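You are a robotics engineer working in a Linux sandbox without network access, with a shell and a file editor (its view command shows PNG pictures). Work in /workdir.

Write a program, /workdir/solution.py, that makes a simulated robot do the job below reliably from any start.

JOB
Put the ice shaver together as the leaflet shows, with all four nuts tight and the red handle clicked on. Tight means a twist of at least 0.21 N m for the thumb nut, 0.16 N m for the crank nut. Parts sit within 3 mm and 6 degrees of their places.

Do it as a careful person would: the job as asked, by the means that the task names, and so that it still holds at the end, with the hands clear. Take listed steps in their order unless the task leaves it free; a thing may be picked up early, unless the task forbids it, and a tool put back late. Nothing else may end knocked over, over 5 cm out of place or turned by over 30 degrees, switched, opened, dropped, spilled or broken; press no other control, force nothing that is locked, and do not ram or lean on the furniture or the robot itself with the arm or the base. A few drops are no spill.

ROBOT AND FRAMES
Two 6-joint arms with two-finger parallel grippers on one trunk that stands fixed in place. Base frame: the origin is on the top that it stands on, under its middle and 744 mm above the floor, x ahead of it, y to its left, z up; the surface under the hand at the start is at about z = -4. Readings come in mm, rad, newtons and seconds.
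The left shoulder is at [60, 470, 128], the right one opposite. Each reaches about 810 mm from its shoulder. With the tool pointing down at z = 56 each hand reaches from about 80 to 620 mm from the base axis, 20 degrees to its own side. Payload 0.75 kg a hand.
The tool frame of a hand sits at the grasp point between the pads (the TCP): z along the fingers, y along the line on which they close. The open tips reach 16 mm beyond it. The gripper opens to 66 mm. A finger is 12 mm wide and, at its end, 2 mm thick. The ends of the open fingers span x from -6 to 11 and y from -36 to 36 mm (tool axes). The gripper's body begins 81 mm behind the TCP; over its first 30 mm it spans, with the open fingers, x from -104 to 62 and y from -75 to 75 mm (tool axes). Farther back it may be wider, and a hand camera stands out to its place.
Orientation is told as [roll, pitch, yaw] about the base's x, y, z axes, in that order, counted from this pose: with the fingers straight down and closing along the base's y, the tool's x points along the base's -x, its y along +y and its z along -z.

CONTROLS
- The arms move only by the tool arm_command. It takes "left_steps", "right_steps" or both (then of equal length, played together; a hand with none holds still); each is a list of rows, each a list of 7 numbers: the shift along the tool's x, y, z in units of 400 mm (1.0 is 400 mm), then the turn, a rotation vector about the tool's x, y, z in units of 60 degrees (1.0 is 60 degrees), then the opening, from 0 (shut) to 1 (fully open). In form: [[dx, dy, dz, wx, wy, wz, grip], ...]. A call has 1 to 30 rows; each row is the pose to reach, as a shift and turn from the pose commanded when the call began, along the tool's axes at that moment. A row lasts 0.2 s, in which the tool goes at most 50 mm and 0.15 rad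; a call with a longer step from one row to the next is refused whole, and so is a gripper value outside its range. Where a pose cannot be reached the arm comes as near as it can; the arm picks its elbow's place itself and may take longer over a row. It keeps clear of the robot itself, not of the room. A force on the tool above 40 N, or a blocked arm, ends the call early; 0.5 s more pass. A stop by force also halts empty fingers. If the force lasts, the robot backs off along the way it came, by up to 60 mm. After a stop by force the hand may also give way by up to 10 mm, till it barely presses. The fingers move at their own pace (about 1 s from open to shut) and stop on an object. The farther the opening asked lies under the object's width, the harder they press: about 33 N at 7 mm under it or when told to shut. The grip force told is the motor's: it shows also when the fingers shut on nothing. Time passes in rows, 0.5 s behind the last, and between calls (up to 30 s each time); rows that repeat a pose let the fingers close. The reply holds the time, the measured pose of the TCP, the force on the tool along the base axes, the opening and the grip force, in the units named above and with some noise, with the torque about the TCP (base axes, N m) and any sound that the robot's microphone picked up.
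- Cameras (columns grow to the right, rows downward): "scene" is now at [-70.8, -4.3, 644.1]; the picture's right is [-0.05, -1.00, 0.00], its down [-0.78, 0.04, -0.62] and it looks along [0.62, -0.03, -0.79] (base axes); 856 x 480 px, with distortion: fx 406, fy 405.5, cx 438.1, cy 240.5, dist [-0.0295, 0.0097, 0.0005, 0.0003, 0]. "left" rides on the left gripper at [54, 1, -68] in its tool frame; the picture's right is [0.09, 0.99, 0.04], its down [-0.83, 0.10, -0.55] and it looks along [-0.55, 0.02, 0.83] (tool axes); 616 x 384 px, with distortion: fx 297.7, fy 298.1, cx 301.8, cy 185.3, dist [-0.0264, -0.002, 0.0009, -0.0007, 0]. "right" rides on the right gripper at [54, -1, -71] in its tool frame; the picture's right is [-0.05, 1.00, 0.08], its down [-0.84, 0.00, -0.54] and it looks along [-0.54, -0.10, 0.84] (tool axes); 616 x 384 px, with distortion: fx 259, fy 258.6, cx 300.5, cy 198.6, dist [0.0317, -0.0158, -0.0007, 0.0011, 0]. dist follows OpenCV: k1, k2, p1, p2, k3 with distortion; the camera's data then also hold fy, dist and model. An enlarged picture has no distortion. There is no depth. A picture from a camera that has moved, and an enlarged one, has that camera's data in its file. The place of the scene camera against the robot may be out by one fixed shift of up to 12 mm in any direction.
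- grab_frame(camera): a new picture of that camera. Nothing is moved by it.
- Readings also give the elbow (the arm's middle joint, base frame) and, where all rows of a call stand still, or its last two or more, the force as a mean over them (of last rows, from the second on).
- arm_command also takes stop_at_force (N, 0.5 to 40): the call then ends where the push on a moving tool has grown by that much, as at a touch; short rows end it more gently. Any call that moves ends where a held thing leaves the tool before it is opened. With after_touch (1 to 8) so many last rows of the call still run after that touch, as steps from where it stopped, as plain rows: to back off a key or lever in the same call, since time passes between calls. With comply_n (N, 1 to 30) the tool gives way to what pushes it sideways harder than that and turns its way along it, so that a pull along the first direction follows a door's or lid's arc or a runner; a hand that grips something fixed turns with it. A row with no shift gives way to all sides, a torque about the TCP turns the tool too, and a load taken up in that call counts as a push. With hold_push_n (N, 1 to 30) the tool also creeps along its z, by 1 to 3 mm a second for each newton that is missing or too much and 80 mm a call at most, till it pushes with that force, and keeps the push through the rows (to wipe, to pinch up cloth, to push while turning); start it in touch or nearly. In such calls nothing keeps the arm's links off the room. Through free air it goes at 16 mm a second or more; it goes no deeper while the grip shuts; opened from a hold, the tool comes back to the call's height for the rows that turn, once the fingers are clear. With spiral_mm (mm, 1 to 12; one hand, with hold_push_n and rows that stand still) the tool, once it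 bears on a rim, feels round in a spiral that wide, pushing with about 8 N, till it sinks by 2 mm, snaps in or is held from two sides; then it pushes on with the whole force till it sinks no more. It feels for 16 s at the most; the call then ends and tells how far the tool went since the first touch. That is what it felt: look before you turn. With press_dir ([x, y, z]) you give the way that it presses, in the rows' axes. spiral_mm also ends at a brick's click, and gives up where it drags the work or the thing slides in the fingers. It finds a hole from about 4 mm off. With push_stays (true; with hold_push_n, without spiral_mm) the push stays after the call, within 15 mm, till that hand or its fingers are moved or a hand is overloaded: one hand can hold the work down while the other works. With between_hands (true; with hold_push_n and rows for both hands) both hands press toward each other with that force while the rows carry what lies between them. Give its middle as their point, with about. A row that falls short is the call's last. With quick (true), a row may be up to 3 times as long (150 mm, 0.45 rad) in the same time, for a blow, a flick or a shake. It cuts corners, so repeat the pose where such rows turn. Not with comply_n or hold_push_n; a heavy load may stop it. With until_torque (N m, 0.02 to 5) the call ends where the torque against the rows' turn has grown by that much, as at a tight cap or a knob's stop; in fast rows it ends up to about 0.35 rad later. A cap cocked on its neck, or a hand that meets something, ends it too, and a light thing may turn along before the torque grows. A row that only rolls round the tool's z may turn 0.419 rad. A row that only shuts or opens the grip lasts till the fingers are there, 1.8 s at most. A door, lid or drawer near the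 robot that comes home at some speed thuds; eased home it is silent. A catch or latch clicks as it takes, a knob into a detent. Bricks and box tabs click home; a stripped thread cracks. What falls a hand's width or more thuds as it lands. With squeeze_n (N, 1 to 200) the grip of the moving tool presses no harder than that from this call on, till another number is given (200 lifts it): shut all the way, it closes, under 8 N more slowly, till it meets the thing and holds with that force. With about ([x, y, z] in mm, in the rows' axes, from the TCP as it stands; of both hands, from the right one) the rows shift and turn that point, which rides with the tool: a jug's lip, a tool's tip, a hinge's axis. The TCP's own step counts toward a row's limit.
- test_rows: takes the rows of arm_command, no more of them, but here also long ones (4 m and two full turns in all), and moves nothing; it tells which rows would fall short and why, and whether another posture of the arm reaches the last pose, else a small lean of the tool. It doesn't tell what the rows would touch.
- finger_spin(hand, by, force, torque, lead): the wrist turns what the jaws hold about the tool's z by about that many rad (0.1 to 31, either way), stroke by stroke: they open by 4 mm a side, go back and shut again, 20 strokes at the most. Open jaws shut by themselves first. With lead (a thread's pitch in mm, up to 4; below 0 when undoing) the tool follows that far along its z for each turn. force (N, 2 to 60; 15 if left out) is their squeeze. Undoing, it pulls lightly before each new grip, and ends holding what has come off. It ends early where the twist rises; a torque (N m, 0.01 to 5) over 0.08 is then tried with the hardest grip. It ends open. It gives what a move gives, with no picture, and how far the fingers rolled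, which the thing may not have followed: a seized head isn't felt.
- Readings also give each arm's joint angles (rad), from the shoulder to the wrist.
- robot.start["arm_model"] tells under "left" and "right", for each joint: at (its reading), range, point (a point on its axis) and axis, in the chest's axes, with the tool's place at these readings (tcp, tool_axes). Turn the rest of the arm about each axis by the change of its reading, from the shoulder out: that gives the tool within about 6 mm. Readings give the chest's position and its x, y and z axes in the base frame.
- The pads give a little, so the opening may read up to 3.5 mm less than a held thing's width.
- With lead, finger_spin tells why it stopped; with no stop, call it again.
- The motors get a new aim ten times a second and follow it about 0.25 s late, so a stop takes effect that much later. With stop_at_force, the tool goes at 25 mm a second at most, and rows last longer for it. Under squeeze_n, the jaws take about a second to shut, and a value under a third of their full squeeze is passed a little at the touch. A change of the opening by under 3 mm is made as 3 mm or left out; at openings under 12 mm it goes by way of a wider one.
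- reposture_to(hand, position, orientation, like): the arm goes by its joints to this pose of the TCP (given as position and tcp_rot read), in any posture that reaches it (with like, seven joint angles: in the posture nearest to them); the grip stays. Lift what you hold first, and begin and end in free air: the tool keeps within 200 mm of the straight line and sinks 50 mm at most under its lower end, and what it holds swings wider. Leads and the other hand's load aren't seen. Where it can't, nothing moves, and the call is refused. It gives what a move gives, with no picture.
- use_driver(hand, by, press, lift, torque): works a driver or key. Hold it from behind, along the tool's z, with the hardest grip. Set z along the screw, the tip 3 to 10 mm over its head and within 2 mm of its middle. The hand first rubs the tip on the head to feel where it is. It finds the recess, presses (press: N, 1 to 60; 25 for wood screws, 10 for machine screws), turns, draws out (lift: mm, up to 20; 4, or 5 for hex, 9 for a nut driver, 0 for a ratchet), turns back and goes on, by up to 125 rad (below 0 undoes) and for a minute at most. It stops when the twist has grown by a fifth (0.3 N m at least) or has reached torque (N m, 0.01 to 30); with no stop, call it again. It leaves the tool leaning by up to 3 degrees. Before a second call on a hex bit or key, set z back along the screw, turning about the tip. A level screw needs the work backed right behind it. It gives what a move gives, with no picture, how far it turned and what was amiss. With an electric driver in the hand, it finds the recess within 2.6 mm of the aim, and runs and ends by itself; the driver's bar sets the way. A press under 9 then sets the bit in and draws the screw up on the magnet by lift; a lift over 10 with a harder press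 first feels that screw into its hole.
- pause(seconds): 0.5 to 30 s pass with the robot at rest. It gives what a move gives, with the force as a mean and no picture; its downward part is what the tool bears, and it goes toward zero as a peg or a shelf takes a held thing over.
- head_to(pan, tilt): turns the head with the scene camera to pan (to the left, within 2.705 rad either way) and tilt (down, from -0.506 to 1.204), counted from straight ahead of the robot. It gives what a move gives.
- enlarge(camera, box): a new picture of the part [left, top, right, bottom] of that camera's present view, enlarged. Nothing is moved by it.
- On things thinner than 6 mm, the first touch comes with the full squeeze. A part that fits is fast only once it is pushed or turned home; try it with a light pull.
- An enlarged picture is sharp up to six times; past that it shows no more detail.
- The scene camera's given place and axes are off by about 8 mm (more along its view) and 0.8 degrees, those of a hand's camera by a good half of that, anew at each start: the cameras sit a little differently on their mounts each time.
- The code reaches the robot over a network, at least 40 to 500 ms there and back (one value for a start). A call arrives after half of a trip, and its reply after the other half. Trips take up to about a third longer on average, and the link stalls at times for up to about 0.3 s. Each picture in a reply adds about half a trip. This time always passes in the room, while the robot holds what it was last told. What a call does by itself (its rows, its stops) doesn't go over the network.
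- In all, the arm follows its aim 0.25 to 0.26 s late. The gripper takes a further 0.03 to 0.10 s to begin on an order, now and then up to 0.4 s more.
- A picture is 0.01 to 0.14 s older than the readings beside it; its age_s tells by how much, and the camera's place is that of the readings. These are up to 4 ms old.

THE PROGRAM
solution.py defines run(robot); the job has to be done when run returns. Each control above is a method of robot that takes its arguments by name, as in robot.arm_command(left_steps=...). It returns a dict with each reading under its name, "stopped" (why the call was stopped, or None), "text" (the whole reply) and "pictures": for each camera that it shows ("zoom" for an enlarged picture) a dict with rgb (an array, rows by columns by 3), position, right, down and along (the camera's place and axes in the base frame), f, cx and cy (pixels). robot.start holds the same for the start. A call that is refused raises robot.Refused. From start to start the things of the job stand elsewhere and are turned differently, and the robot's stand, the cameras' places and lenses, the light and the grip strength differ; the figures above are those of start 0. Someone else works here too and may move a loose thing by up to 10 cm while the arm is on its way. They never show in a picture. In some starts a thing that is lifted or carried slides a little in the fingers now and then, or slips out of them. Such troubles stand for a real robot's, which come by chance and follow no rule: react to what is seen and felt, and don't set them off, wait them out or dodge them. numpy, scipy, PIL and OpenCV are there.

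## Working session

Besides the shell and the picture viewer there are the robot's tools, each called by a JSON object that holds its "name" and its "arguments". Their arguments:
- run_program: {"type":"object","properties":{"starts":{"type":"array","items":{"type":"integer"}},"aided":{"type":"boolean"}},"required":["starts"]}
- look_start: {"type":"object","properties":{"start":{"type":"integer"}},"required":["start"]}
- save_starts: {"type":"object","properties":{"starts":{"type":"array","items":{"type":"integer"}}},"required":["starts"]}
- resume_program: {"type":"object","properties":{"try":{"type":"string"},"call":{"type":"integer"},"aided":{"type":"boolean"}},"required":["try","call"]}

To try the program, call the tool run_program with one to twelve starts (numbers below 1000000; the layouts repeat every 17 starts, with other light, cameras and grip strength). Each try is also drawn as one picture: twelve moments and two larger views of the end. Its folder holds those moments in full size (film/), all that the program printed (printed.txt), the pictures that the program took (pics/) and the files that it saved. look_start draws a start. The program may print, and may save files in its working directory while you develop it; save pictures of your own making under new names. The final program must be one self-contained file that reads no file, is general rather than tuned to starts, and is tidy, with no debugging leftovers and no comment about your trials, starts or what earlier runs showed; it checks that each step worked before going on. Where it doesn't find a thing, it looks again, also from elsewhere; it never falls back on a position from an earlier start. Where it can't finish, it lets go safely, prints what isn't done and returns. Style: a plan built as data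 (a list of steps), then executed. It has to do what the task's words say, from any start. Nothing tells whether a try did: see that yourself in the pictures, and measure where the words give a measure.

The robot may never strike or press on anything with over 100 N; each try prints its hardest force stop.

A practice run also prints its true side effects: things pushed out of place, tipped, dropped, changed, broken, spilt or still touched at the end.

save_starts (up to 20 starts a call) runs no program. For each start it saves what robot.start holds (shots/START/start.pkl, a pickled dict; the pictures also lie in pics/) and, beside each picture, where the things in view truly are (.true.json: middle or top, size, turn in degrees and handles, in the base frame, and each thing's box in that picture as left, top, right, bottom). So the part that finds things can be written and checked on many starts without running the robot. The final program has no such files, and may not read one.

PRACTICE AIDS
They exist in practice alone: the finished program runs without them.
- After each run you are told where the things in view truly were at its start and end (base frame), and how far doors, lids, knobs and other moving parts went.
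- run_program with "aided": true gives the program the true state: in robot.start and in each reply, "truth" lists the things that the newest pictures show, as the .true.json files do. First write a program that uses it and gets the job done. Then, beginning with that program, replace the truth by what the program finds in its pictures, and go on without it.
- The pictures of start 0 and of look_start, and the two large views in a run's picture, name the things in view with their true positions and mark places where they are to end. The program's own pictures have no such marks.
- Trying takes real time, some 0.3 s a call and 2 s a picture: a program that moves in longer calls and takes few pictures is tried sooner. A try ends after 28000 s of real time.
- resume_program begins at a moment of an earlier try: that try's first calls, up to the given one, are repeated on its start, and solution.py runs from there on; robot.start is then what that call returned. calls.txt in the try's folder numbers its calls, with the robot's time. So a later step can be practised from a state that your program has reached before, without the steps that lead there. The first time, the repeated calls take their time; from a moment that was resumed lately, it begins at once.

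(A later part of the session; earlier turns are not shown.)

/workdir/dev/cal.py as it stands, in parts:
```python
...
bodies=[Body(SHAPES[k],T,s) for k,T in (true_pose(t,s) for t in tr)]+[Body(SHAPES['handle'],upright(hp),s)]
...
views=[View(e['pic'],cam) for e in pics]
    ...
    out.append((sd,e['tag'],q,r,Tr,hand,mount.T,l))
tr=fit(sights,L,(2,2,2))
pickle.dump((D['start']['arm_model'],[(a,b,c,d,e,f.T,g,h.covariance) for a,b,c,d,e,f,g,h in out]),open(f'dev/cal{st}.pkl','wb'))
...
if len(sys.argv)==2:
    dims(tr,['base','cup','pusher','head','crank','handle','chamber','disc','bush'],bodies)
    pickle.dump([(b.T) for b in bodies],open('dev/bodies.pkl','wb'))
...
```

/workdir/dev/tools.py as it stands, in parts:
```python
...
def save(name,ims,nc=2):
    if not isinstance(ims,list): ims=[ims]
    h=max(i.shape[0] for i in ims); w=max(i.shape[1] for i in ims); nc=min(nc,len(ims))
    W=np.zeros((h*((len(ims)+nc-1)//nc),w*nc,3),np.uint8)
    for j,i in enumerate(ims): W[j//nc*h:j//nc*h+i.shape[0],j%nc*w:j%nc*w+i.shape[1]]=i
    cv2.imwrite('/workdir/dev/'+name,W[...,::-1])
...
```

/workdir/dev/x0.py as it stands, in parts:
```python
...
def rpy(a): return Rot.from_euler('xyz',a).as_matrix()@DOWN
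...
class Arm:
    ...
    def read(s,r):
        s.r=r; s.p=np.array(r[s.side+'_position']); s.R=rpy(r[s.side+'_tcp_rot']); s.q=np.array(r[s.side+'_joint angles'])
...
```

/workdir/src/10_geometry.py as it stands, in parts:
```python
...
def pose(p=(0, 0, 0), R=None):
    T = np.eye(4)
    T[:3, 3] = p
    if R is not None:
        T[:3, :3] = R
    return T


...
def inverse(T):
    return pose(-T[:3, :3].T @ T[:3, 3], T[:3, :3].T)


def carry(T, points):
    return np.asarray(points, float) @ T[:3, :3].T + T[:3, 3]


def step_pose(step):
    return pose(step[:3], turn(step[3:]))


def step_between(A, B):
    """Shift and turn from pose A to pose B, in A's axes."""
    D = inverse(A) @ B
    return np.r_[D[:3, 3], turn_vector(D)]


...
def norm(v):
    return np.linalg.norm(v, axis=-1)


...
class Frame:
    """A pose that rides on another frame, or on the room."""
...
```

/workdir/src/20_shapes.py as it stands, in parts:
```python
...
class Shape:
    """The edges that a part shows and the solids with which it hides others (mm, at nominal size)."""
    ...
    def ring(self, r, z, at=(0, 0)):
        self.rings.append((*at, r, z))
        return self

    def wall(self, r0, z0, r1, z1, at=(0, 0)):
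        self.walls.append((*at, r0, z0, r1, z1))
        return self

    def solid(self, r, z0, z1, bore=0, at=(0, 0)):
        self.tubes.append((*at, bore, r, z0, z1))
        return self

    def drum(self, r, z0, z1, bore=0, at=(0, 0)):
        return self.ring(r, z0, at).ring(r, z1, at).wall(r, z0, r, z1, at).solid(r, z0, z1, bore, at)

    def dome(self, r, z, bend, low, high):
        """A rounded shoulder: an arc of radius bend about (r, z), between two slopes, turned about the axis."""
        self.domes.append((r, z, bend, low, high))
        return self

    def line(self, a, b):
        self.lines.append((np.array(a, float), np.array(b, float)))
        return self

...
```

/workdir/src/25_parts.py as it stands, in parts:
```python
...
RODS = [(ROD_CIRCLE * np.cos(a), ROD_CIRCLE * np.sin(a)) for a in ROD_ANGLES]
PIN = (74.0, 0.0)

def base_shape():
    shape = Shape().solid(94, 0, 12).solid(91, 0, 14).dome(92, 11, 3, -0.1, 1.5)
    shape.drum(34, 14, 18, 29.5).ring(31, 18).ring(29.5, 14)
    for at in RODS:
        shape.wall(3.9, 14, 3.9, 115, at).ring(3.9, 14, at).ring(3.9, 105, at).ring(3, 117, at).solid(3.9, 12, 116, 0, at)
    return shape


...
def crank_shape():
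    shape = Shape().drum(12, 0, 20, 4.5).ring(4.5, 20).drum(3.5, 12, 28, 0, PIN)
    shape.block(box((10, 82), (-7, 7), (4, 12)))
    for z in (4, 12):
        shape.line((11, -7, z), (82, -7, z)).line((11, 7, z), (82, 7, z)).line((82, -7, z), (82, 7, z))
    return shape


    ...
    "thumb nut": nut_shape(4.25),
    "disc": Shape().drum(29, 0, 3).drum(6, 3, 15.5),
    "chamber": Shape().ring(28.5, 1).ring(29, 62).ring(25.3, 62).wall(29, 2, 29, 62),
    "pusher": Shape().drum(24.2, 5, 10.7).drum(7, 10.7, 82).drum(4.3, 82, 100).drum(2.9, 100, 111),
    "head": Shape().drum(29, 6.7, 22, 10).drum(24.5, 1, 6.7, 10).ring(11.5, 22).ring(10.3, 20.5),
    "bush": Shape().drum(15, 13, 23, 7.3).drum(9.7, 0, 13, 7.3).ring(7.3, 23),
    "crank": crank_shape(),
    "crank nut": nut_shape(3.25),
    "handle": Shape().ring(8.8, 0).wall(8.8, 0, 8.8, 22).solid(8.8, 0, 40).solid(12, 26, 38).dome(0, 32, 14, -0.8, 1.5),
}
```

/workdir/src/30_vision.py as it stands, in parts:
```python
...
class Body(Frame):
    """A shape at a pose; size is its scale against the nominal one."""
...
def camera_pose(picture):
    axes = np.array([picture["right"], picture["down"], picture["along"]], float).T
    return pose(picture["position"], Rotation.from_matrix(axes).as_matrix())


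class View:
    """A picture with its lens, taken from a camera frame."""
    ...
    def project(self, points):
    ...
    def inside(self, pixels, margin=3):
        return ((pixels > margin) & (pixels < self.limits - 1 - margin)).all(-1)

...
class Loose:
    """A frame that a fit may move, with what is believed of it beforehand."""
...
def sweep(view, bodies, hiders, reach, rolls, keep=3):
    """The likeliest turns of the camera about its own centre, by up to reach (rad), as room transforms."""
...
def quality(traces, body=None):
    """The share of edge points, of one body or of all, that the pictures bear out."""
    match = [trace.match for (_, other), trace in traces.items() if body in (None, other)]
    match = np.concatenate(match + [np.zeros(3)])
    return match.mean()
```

View /workdir/dev/a.png

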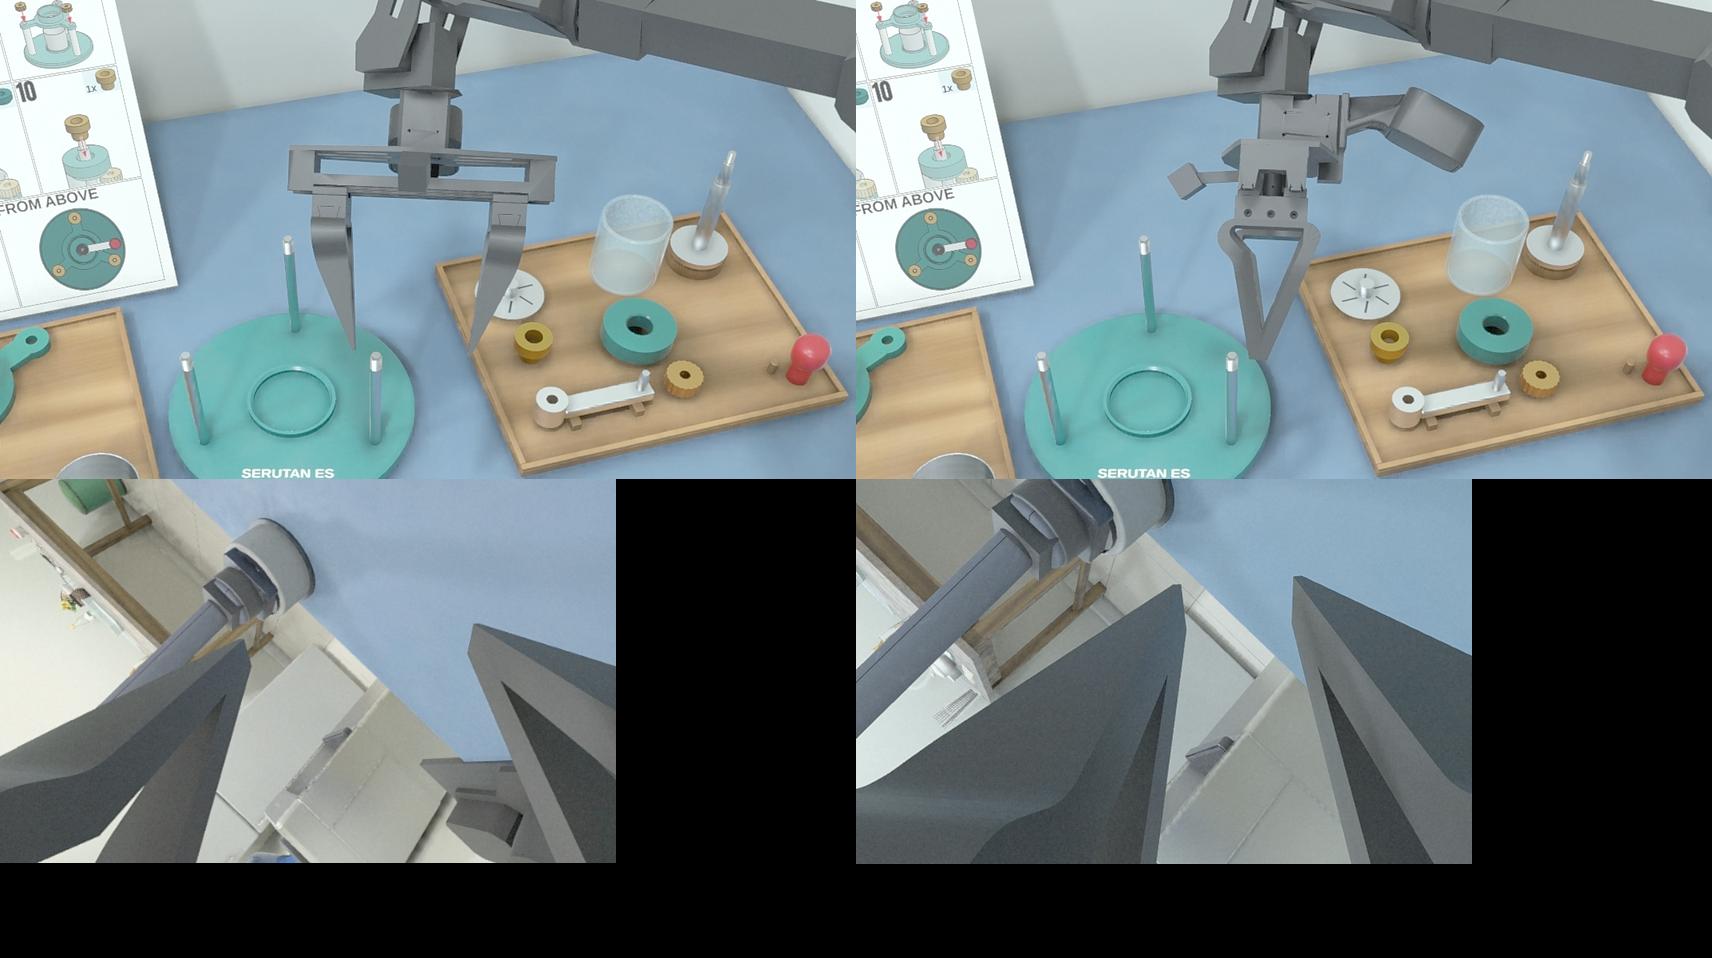

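```bash
cd /workdir && cat > dev/fing.py <<'E'
exec(open('/workdir/dev/tools.py').read())
from scipy.optimize import least_squares
sys.path.insert(0,'dev'); import x0
def lines(a):
    x1,x2,y2,y1,z1,z2,a1,b1,a2,b2,y3=a
    A=np.array([x1,y1,z1]);B=np.array([x2,y2,z2]);C=np.array([x1,y3,z1])
    return [(A,A+35*np.array([a1,b1,-1])),(B,B+50*np.array([a2,b2,-1])),(B,C),(C,A)]
def shapes(a):
    out=[]
    for sg in (1,-1):
        sh=Shape()
        for p,q in lines(a): sh.line(p*[1,sg,1],q*[1,sg,1])
        out.append(sh)
    return out
sets=[]
def mnt(S,sd): return inverse(pose(S[sd+'_position'],x0.rpy(S[sd+'_tcp_rot'])))@camera_pose(S['pictures'][sd])
for i in range(17):
    S=pickle.load(open(f'shots/{i}/start.pkl','rb'))
    for sd in ('left','right'):
        pics=[(S['pictures'][sd],66.)]
        if i==16:
            for run in ('003','007'):
              for e in pickle.load(open(f'runs/{run}_start16/log.pkl','rb'))['log']:
                if e['kind']=='move': w=e['r'][sd+'_grip_width']
                elif e['cam']==sd and e['tag'] in('grip','g') and w>1: pics.append((e['pic'],w))
        M=mnt(S,sd); F=Frame(M.copy()); sets.append((i,sd,M,F,[(View(p,F),w) for p,w in pics]))
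a=np.array([6,-5,0,2,16,16,.3,.32,-.3,.05,0]); a0=a.copy()
for it in range(4):
    sh=shapes(a); obs=[]; Q=[]
    for k,(i,sd,M,F,vs) in enumerate(sets):
        sights=[(v,[Body(sh[0],pose((0,w/2,0))),Body(sh[1],pose((0,-w/2,0)))],[]) for v,w in vs]
        F.T=M.copy(); best=[]
        for X in sweep(*sights[0],.16,[0.]):
            F.T=pose(M[:3,3]+carry(X,UP*10)-UP*10,M[:3,:3]); l=Loose(F,[5,5,5,.008,.008,.008],M); t=fit(sights,[l],(8,5,3,3) if it==0 else (5,3,2,1.5)); best.append((quality(t),F.T.copy(),t))
        q,F.T,t=max(best,key=lambda b:b[0]); Q.append(q)
        for (v,b),tr in t.items():
            m=tr.match>.25; u=(tr.u+tr.n*tr.found[:,None])[m]
            if m.sum()<5: continue
            r=cv2.undistortPoints(u[:,None],np.array([[v.f[0],0,v.centre[0]],[0,v.f[1],v.centre[1]],[0,0,1]]),v.dist)[:,0]
            obs.append((k,np.c_[r,np.ones(len(r))],tr.edge[m],b.T[1,3],v.f[0]))
    def f(x):
        L=np.array(lines(x[:11])); res=[(x[:11]-a0)/[5,5,2,2,5,5,.3,.3,.3,.3,2]*3]; d=x[11:].reshape(-1,6)
        Ts=[inverse(s[2]@step_pose(dd)) for s,dd in zip(sets,d)]
        for k,r,e,y,ff in obs:
            c=carry(Ts[k],L*[1,np.sign(y),1]+[0,y,0]); n=np.cross(c[:,0],c[:,1]); n/=norm(n[:,:2])[:,None]
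            res.append((r*n[e]).sum(1)*ff)
        r=np.concatenate(res); r=np.sign(r)*np.sqrt(2*(np.sqrt(1+r*r*4)-1))/2
        return np.r_[r,(d/[3,3,3,.006,.006,.006]).ravel()*2]
    x=np.r_[a,np.concatenate([step_between(s[2],s[3].T) for s in sets])]
    s=least_squares(f,x,x_scale='jac',max_nfev=8); a=s.x[:11]; d=s.x[11:].reshape(-1,6)
    print(a.round(3).tolist(),'rms',s.fun.std(),'q',np.min(Q),np.mean(Q),'sd',d.std(0)*[1,1,1,57,57,57])
for k,(i,sd,M,F,vs) in enumerate(sets):
    if i in (3,5,16): print(i,sd,(M@step_pose(d[k]))[:3,3]-M[:3,3],d[k,3:]*57)
P=np.array([(s[2]@step_pose(dd))[:3,3] for s,dd in zip(sets,d)]); print('true cam',P.mean(0),P.std(0),'told',np.std([s[2][:3,3] for s in sets],0))
A=np.array([s[2][:3,2] for s in sets]); print('pitch',np.degrees(np.arctan2(-A[:,0],A[:,2])).round(), [s[4][0][0].f[0].round() for s in sets][:4])
E
python3 dev/fing.py
```

```text
[7.361, -3.286, 0.09, 2.506, 15.254, 15.645, 0.219, 0.399, -0.336, 0.085, -0.456] rms 0.6829806535735023 q 0.541256821627096 0.7347406511148398 sd [2.96 3.07 4.7  0.16 0.19 0.32]
[7.94, -2.001, -0.106, 1.936, 14.833, 14.861, 0.202, 0.43, -0.359, 0.099, -0.188] rms 0.47059565592275304 q 0.57956858198696 0.8360007410610553 sd [2.67 3.04 3.68 0.16 0.21 0.47]
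[8.087, -1.782, -0.168, 1.537, 14.755, 14.636, 0.199, 0.436, -0.365, 0.101, -0.075] rms 0.4432754907091806 q 0.5804085836324877 0.887028100632689 sd [2.39 2.94 3.76 0.14 0.21 0.48]
[8.272, -1.572, -0.162, 1.543, 14.254, 14.127, 0.199, 0.437, -0.363, 0.101, -0.051] rms 0.4300961428683689 q 0.5750333824158664 0.893767461781642 sd [2.59 3.07 3.69 0.15 0.19 0.44]
3 left [-0.43 -1.22  3.21] [-0.23  0.07 -0.23]
3 right [-4.76 -2.18 -5.93] [ 0.17 -0.46  0.51]
5 left [ 2.16 -5.66  0.84] [ 0.05  0.25 -0.86]
5 right [ 1.82 -2.42 -1.69] [-0.13 -0.15  0.24]
16 left [-1.82 -2.4  -1.5 ] [-0.    0.26  0.31]
16 right [ 0.77  2.33 -2.44] [0.14 0.17 0.13]
true cam [ 49.62   0.56 -68.37] [5.05 4.38 4.34] told [3.42 4.01 2.13]
pitch [34. 33. 36. 39. 35. 34. 32. 35. 36. 30. 35. 34. 32. 35. 36. 39. 34. 31. 40. 39. 37. 36. 33. 33. 33. 36. 31. 31. 32. 37. 31. 33. 37. 36.] [np.float64(298.0), np.float64(259.0), np.float64(260.0), np.float64(307.0)]
```

```bash
cd /workdir && python3 - <<'E'
s=open('src/25_parts.py').read()
s=s.replace(".dome(92, 11, 3, -0.1, 1.5)",".dome(91.1, 10.6, 4, -0.1, 1.5)").replace("solid(94, 0, 12).solid(91, 0, 14)","solid(94, 0, 12).solid(91, 0, 14.6)")
s=s.replace("shape.drum(34, 14, 18, 29.5).ring(31, 18).ring(29.5, 14)","shape.drum(34, 14.7, 19.6, 30.5).ring(29.5, 18).ring(29.5, 14.7).solid(31, 14, 18, 29.5)")
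s=s.replace("wall(3.9, 14, 3.9, 115, at).ring(3.9, 14, at).ring(3.9, 105, at).ring(3, 117, at)","wall(3.9, 15, 3.9, 115, at).ring(3.9, 14.8, at).ring(3.9, 104.3, at).ring(2.95, 116.8, at)")
s=s.replace("drum(24.2, 5, 10.7).drum(7, 10.7, 82).drum(4.3, 82, 100).drum(2.9, 100, 111)","drum(24.25, 5.2, 10.7).pin(7, 10.7, 81.2).pin(4.35, 81.2, 99).pin(2.9, 99, 110.3)")
s=s.replace("drum(24.5, 1, 6.7, 10)","drum(24.8, 1.8, 6.7, 10)").replace("drum(6, 3, 15.5)","drum(5.95, 3, 15.1)").replace("drum(9.7, 0, 13, 7.3)","drum(9.9, 1, 13, 7.3)")
s=s.replace("ring(29, 62).ring(25.3, 62).wall(29, 2, 29, 62)","ring(29, 61.6).ring(25.2, 61.5).wall(29, 2, 29, 62)").replace("ring(28.5, 1)","ring(28.7, 2)")
s=s.replace(".dome(0, 32, 14, -0.8, 1.5)",".dome(3.5, 32, 10.5, 0, 1.3).dome(8, 28, 6, -1.1, 0)")
s=s.replace("drum(12, 0, 20, 4.5).ring(4.5, 20).drum(3.5, 12, 28, 0, PIN)","drum(12, 0, 20, 4.5).ring(4.5, 20).pin(3.5, 10, 28, PIN)").replace("(4, 12)","(2, 10)").replace("PIN = (74.0","PIN = (75.0").replace("82","83")
open('src/25_parts.py','w').write(s)
s=open('src/20_shapes.py').read()
s=s.replace("    def dome(",'''    def pin(self, r, z0, z1, at=(0, 0)):
        """A drum with a chamfered top."""
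        return self.ring(r, z0, at).ring(r - 0.7, z1, at).wall(r, z0, r, z1 - 1, at).solid(r, z0, z1 - 0.7, 0, at)

    def dome(''')
open('src/20_shapes.py','w').write(s)
s=open('dev/cal.py').read()
s=s.replace("tr=fit(sights,L,(2,2,2))","L[12]=Loose(bodies[11],[2,2,.2,1e-4,1e-4,.02]); tr=fit(sights,L,(4,3,2,2,2)); print('crank',bodies[11].p,'pusher',bodies[8].p,'base',bodies[0].p)")
s+='''
if st==16:
    G=np.stack(np.meshgrid(np.arange(560,200,-1/1.6),np.arange(400,-560,-1/1.6),[9.],indexing='ij'),-1)[:,:,0]
    im=np.zeros(G.shape,np.uint8)
    for v in views[:3]:
        u=v.project(G); m=v.inside(u); im[m]=cv2.remap(v.rgb,u.astype(np.float32),None,cv2.INTER_LINEAR)[m]
    save('c.png',im)
'''
s=s.replace("['base','cup','pusher','head','crank','handle','chamber','disc','bush']","['base','pusher','crank','handle','chamber']")
open('dev/cal.py','w').write(s)
s=open('dev/fing.py').read()
s=s.replace("a=np.array([6,-5,0,2,16,16,.3,.32,-.3,.05,0])","a=np.array([8,-2,0,1.7,15.5,15.5,.2,.43,-.36,.1,0])").replace("[5,5,2,2,5,5,.3,.3,.3,.3,2]","[.2,5,2,2,.1,.1,.3,.3,.3,.3,2]").replace("for it in range(4)","for it in range(1,4)").replace("max_nfev=8","max_nfev=20")
open('dev/fing.py','w').write(s)
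E
python3 dev/cal.py 16; python3 dev/fing.py | head -3
```

```text
tray z 4.8224
[  4.72   9.24 -17.58  -0.43   0.24   0.32]
crank [ 326.48 -267.12   11.58] pusher [ 461.39 -449.62   10.5 ] base [384.53 -78.62  -3.16]
base ('ring', 34, 14.7) n 477 m 0.86 d [-0.04  0.37] res 0.20
base ('ring', 34, 19.6) n 1032 m 0.77 d [0.   0.43] res 0.19
base ('ring', 29.5, 18) n 834 m 0.82 d [ 0.09 -0.18] res 0.16
base ('ring', 29.5, 14.7) n 570 m 0.82 d [0.01 0.28] res 0.16
base ('ring', 3.9, 14.8) n 293 m 0.72 d [0.08 0.52] res 0.27
base ('ring', 3.9, 104.3) n 204 m 0.65 d [-0.03 -0.01] res 0.33
base ('ring', 2.95, 116.8) n 312 m 0.75 d [-0.    0.04] res 0.30
base ('wall', 34, 14.7, 34, 19.6) n 35 m 0.67 d [-0.11  0.19] res 0.25
base ('wall', 3.9, 15, 3.9, 115) n 2841 m 0.82 d [-0.08  0.01] res 0.27
base ('dome', 91.1, 10.6, 4, -0.1, 1.5) n 2187 m 0.82 d [ 0.24 -0.13] res 0.27
pusher ('ring', 24.25, 5.2) n 436 m 0.74 d [0.02 0.19] res 0.18
pusher ('ring', 24.25, 10.7) n 655 m 0.95 d [ 0.03 -0.07] res 0.12
pusher ('ring', 7, 10.7) n 103 m 0.64 d [ 0.02 -0.1 ] res 0.16
pusher ('ring', 6.3, 81.2) n 115 m 0.55 d [0.23 0.1 ] res 0.49
pusher ('ring', 4.35, 81.2) n 70 m 0.59 d [ 0.07 -0.18] res 0.34
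pusher ('ring', 3.6499999999999995, 99) n 72 m 0.36 d [0.43 0.65] res 0.62
pusher ('ring', 2.9, 99) n 53 m 0.39 d [-0.23 -0.06] res 0.83
pusher ('ring', 2.2, 110.3) n 60 m 0.49 d [-0.18 -0.28] res 0.19
pusher ('wall', 24.25, 5.2, 24.25, 10.7) n 45 m 0.69 d [-0.02  0.02] res 0.21
pusher ('wall', 7, 10.7, 7, 80.2) n 495 m 0.79 d [ 0.   -0.01] res 0.19
pusher ('wall', 4.35, 81.2, 4.35, 98) n 108 m 0.78 d [0.   0.02] res 0.22
pusher ('wall', 2.9, 99, 2.9, 109.3) n 46 m 0.75 d [0.03 0.04] res 0.26
crank ('ring', 12, 0) n 296 m 0.75 d [0.03 0.21] res 0.28
crank ('ring', 12, 20) n 685 m 0.91 d [0.01 0.3 ] res 0.23
crank ('ring', 4.5, 20) n 260 m 0.92 d [-0.1   0.31] res 0.31
crank ('wall', 12, 0, 12, 20) n 318 m 0.54 d [-0.04 -0.04] res 0.61
crank ('line', 11.0, -7.0, 2.0, 83.0, -7.0, 2.0) n 589 m 0.84 d [-0.15 -0.29] res 0.32
crank ('line', 11.0, -7.0, 10.0, 83.0, -7.0, 10.0) n 632 m 0.72 d [-0.78  0.72] res 0.66
crank ('line', 11.0, 7.0, 10.0, 83.0, 7.0, 10.0) n 624 m 0.90 d [ 0.49 -0.38] res 0.20
crank ('ring', 3.5, 10) n 140 m 0.60 d [-0.23  0.04] res 0.57
crank ('ring', 2.8, 28) n 195 m 0.53 d [-0.06  0.43] res 1.10
crank ('wall', 3.5, 10, 3.5, 27) n 300 m 0.67 d [-0.26  0.  ] res 0.43
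crank ('line', 83.0, -7.0, 10.0, 83.0, 7.0, 10.0) n 115 m 0.80 d [ 0.16 -0.56] res 0.21
crank ('line', 83.0, -7.0, 2.0, 83.0, 7.0, 2.0) n 54 m 0.71 d [ 0.2  -0.39] res 0.25
crank ('line', 11.0, 7.0, 2.0, 83.0, 7.0, 2.0) n 48 m 0.93 d [0.04 0.52] res 0.39
handle ('ring', 8.8, 0) n 148 m 0.86 d [-0.01 -0.26] res 0.29
handle ('wall', 8.8, 0, 8.8, 22) n 162 m 0.63 d [-0.04 -0.03] res 0.24
handle ('dome', 3.5, 32, 10.5, 0, 1.3) n 204 m 0.80 d [-0.51  0.91] res 0.31
handle ('dome', 8, 28, 6, -1.1, 0) n 182 m 0.42 d [-0.61 -1.46] res 0.82
chamber ('ring', 28.7, 2) n 909 m 0.62 d [0.16 0.16] res 0.40
chamber ('ring', 29, 61.6) n 666 m 0.79 d [ 0.06 -0.17] res 0.35
chamber ('ring', 25.2, 61.5) n 591 m 0.76 d [-0.05 -0.09] res 0.34
chamber ('wall', 29, 2, 29, 62) n 515 m 0.87 d [ 0.02 -0.05] res 0.19
[8.007, -1.871, -0.149, 1.536, 15.5, 15.483, 0.199, 0.436, -0.363, 0.101, -0.052] rms 0.4457592095758658 q 0.5557131106389332 0.886148725173374 sd [2.39 2.96 3.76 0.14 0.21 0.47]
[8.008, -1.866, -0.153, 1.516, 15.499, 15.485, 0.199, 0.436, -0.364, 0.101, -0.051] rms 0.44322485109837056 q 0.5717346427074428 0.8874088933930616 sd [2.39 2.95 3.76 0.14 0.21 0.47]
[8.008, -1.866, -0.153, 1.512, 15.499, 15.485, 0.199, 0.436, -0.364, 0.101, -0.05] rms 0.4432064930292926 q 0.5687912545388064 0.8872020654440153 sd [2.39 2.93 3.76 0.14 0.21 0.47]
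```

View /workdir/dev/c.png

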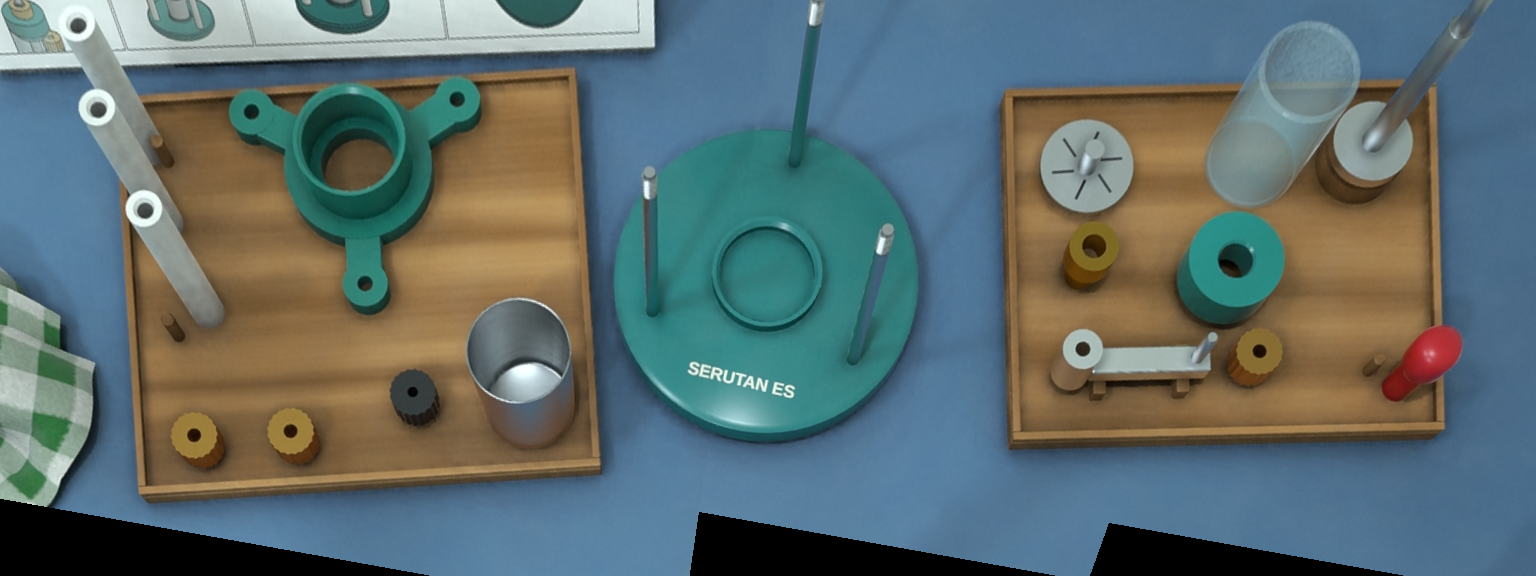

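```bash
cd /workdir; ls; ls src dev runs; wc -l src/*.py dev/*.py; cat src/10_geometry.py src/20_shapes.py
```

```text
dev
pics
runs
shots
solution.py
src
start0
dev:
a.png
an1.py
an2.py
b.png
bodies.pkl
c.png
cal.py
cal16.pkl
cal3.pkl
cal5.pkl
fing.py
m0.png
m1.png
mont.py
t.py
tools.py
x0.py

runs:
002_start0
003_start16
004_start16
005_start16
005_start3
005_start5
006_start16
006_start3
006_start5
007_start16

src:
10_geometry.py
20_shapes.py
25_parts.py
30_vision.py
   94 src/10_geometry.py
  108 src/20_shapes.py
   59 src/25_parts.py
  228 src/30_vision.py
   30 dev/an1.py
   28 dev/an2.py
   64 dev/cal.py
   55 dev/fing.py
    9 dev/mont.py
    6 dev/t.py
   44 dev/tools.py
   50 dev/x0.py
  775 total
"""Assembles the ice shaver with two arms, guided by shape models fitted to the camera pictures."""

import cv2
import numpy as np
from scipy.ndimage import maximum_filter
from scipy.spatial import ConvexHull
from scipy.spatial.transform import Rotation

# ---------------------------------------------------------------- geometry

UP = np.array([0.0, 0.0, 1.0])
DOWN = np.diag([-1.0, 1.0, -1.0])


def pose(p=(0, 0, 0), R=None):
    T = np.eye(4)
    T[:3, 3] = p
    if R is not None:
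        T[:3, :3] = R
    return T


def turn(vector):
    return cv2.Rodrigues(np.array(vector, float))[0]


def turn_vector(R):
    return Rotation.from_matrix(R[:3, :3]).as_rotvec()


def inverse(T):
    return pose(-T[:3, :3].T @ T[:3, 3], T[:3, :3].T)


def carry(T, points):
    return np.asarray(points, float) @ T[:3, :3].T + T[:3, 3]


def step_pose(step):
    return pose(step[:3], turn(step[3:]))


def step_between(A, B):
    """Shift and turn from pose A to pose B, in A's axes."""
    D = inverse(A) @ B
    return np.r_[D[:3, 3], turn_vector(D)]


def upright(p, yaw=0.0):
    return pose(p, turn(UP * yaw))


def yaw_of(T):
    return np.arctan2(T[1, 0], T[0, 0])


def lean_of(T):
    return np.arccos(np.clip(T[2, 2], -1, 1))


def wrap(angle, period=2 * np.pi):
    return (angle + period / 2) % period - period / 2


def norm(v):
    return np.linalg.norm(v, axis=-1)


def unit(v):
    return v / (norm(v)[..., None] + 1e-12)


class Frame:
    """A pose that rides on another frame, or on the room."""

    def __init__(self, T, parent=None):
        self.T, self.parent = T, parent

    def world(self):
        return self.T if self.parent is None else self.parent.world() @ self.T

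    def chain(self):
        return [self] + ([] if self.parent is None else self.parent.chain())

    def attach(self, parent):
        T = self.world()
        self.T = T if parent is None else inverse(parent.world()) @ T
        self.parent = parent

    @property
    def p(self):
        return self.world()[:3, 3].copy()


# ---------------------------------------------------------------- shapes

class Shape:
    """The edges that a part shows and the solids with which it hides others (mm, at nominal size)."""

    def __init__(self):
        self.rings, self.walls, self.lines, self.domes = [], [], [], []
        self.tubes, self.blocks = [], []

    def ring(self, r, z, at=(0, 0)):
        self.rings.append((*at, r, z))
        return self

    def wall(self, r0, z0, r1, z1, at=(0, 0)):
        self.walls.append((*at, r0, z0, r1, z1))
        return self

    def solid(self, r, z0, z1, bore=0, at=(0, 0)):
        self.tubes.append((*at, bore, r, z0, z1))
        return self

    def drum(self, r, z0, z1, bore=0, at=(0, 0)):
        return self.ring(r, z0, at).ring(r, z1, at).wall(r, z0, r, z1, at).solid(r, z0, z1, bore, at)

    def pin(self, r, z0, z1, at=(0, 0)):
        """A drum with a chamfered top."""
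        return self.ring(r, z0, at).ring(r - 0.7, z1, at).wall(r, z0, r, z1 - 1, at).solid(r, z0, z1 - 0.7, 0, at)

    def dome(self, r, z, bend, low, high):
        """A rounded shoulder: an arc of radius bend about (r, z), between two slopes, turned about the axis."""
        self.domes.append((r, z, bend, low, high))
        return self

    def line(self, a, b):
        self.lines.append((np.array(a, float), np.array(b, float)))
        return self

    def block(self, corners):
        self.blocks.append(np.unique(ConvexHull(corners).equations.round(6), axis=0))
        return self

    def outline(self, eye, gap):
        """Points and tangents of all edges and silhouettes, as seen from eye, about gap apart."""
        pieces = []

        def straight(a, b):
            n = max(int(norm(b - a) / gap), 1)
            pieces.append((a + np.outer((np.arange(n) + 0.5) / n, b - a), np.tile(unit(b - a), (n, 1))))

        def round_about(r):
            a = np.linspace(0, 2 * np.pi, max(int(2 * np.pi * r / gap), 10), endpoint=False)
            return np.c_[np.cos(a), np.sin(a), 0 * a]

        for x, y, r, z in self.rings:
            out = round_about(r)
            pieces.append((out * r + (x, y, z), np.c_[-out[:, 1], out[:, 0], out[:, 2]]))
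        for x, y, r0, z0, r1, z1 in self.walls:
            d = eye - (x, y, z0)
            reach = (r0 + (r1 - r0) / (z1 - z0) * d[2]) / max(norm(d[:2]), 1e-6)
            for side in (-1, 1):
                if abs(reach) < 0.95:
                    a = np.arctan2(d[1], d[0]) + side * np.arccos(reach)
                    out = np.array([np.cos(a), np.sin(a), 0])
                    straight(out * r0 + (x, y, z0), out * r1 + (x, y, z1))
                else:
                    pieces.append((np.zeros((0, 3)), np.zeros((0, 3))))
        for a, b in self.lines:
            straight(a, b)
        for r, z, bend, low, high in self.domes:
            out = round_about(8 * (r + bend))
            d = eye - (out * r + UP * z)
            across, height = (d * out).sum(1), d[:, 2]
            spread = np.arccos(np.minimum(bend / np.hypot(across, height), 1))
            slope = np.concatenate([wrap(np.arctan2(height, across) + s * spread) for s in (-1, 1)])
            out = np.vstack([out, out])
            normal = out * np.cos(slope)[:, None] + np.outer(np.sin(slope), UP)
            P = out * r + UP * z + bend * normal
            way = np.cumsum(np.minimum(norm(P - np.roll(P, 1, 0)), gap)) // gap
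            keep = (slope > low) & (slope < high) & (way != np.roll(way, 1))
            pieces.append((P[keep], unit(np.cross(normal, eye - P))[keep]))
        edge = np.concatenate([np.full(len(P), i) for i, (P, _) in enumerate(pieces)])
        return np.vstack([P for P, _ in pieces]), np.vstack([t for _, t in pieces]), edge

    def hides(self, P, eye, shrink=0.25):
        """Which of the points lie behind or inside this shape."""
        d = eye - P
        hidden = np.zeros(len(P), bool)
        rise = np.where(np.abs(d[:, 2]) < 1e-6, 1e-6, d[:, 2])
        flat = d[:, 0] ** 2 + d[:, 1] ** 2 + 1e-9
        for x, y, bore, r, z0, z1 in self.tubes:
            ta, tb = (z0 + shrink - P[:, 2]) / rise, (z1 - shrink - P[:, 2]) / rise
            t0, t1 = np.maximum(np.minimum(ta, tb), 0), np.minimum(np.maximum(ta, tb), 1)
            px, py = P[:, 0] - x, P[:, 1] - y
            b, c = px * d[:, 0] + py * d[:, 1], px * px + py * py
            near, first, last = ((flat * t + 2 * b) * t + c for t in (np.clip(-b / flat, t0, t1), t0, t1))
            inner = (bore + shrink) ** 2 if bore else -1
            hidden |= (t0 < t1) & (near < (r - shrink) ** 2) & (np.maximum(first, last) > inner)
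        for planes in self.blocks:
            outside, rate = P @ planes[:, :3].T + planes[:, 3] + shrink, d @ planes[:, :3].T + 1e-12
            t = -outside / rate
            hidden |= np.where(rate < 0, t, 0).max(1).clip(0) < np.where(rate > 0, t, 1).min(1).clip(None, 1)
        return hidden


def box(xs, ys, zs):
    return np.array([(x, y, z) for x in xs for y in ys for z in zs], float)
```

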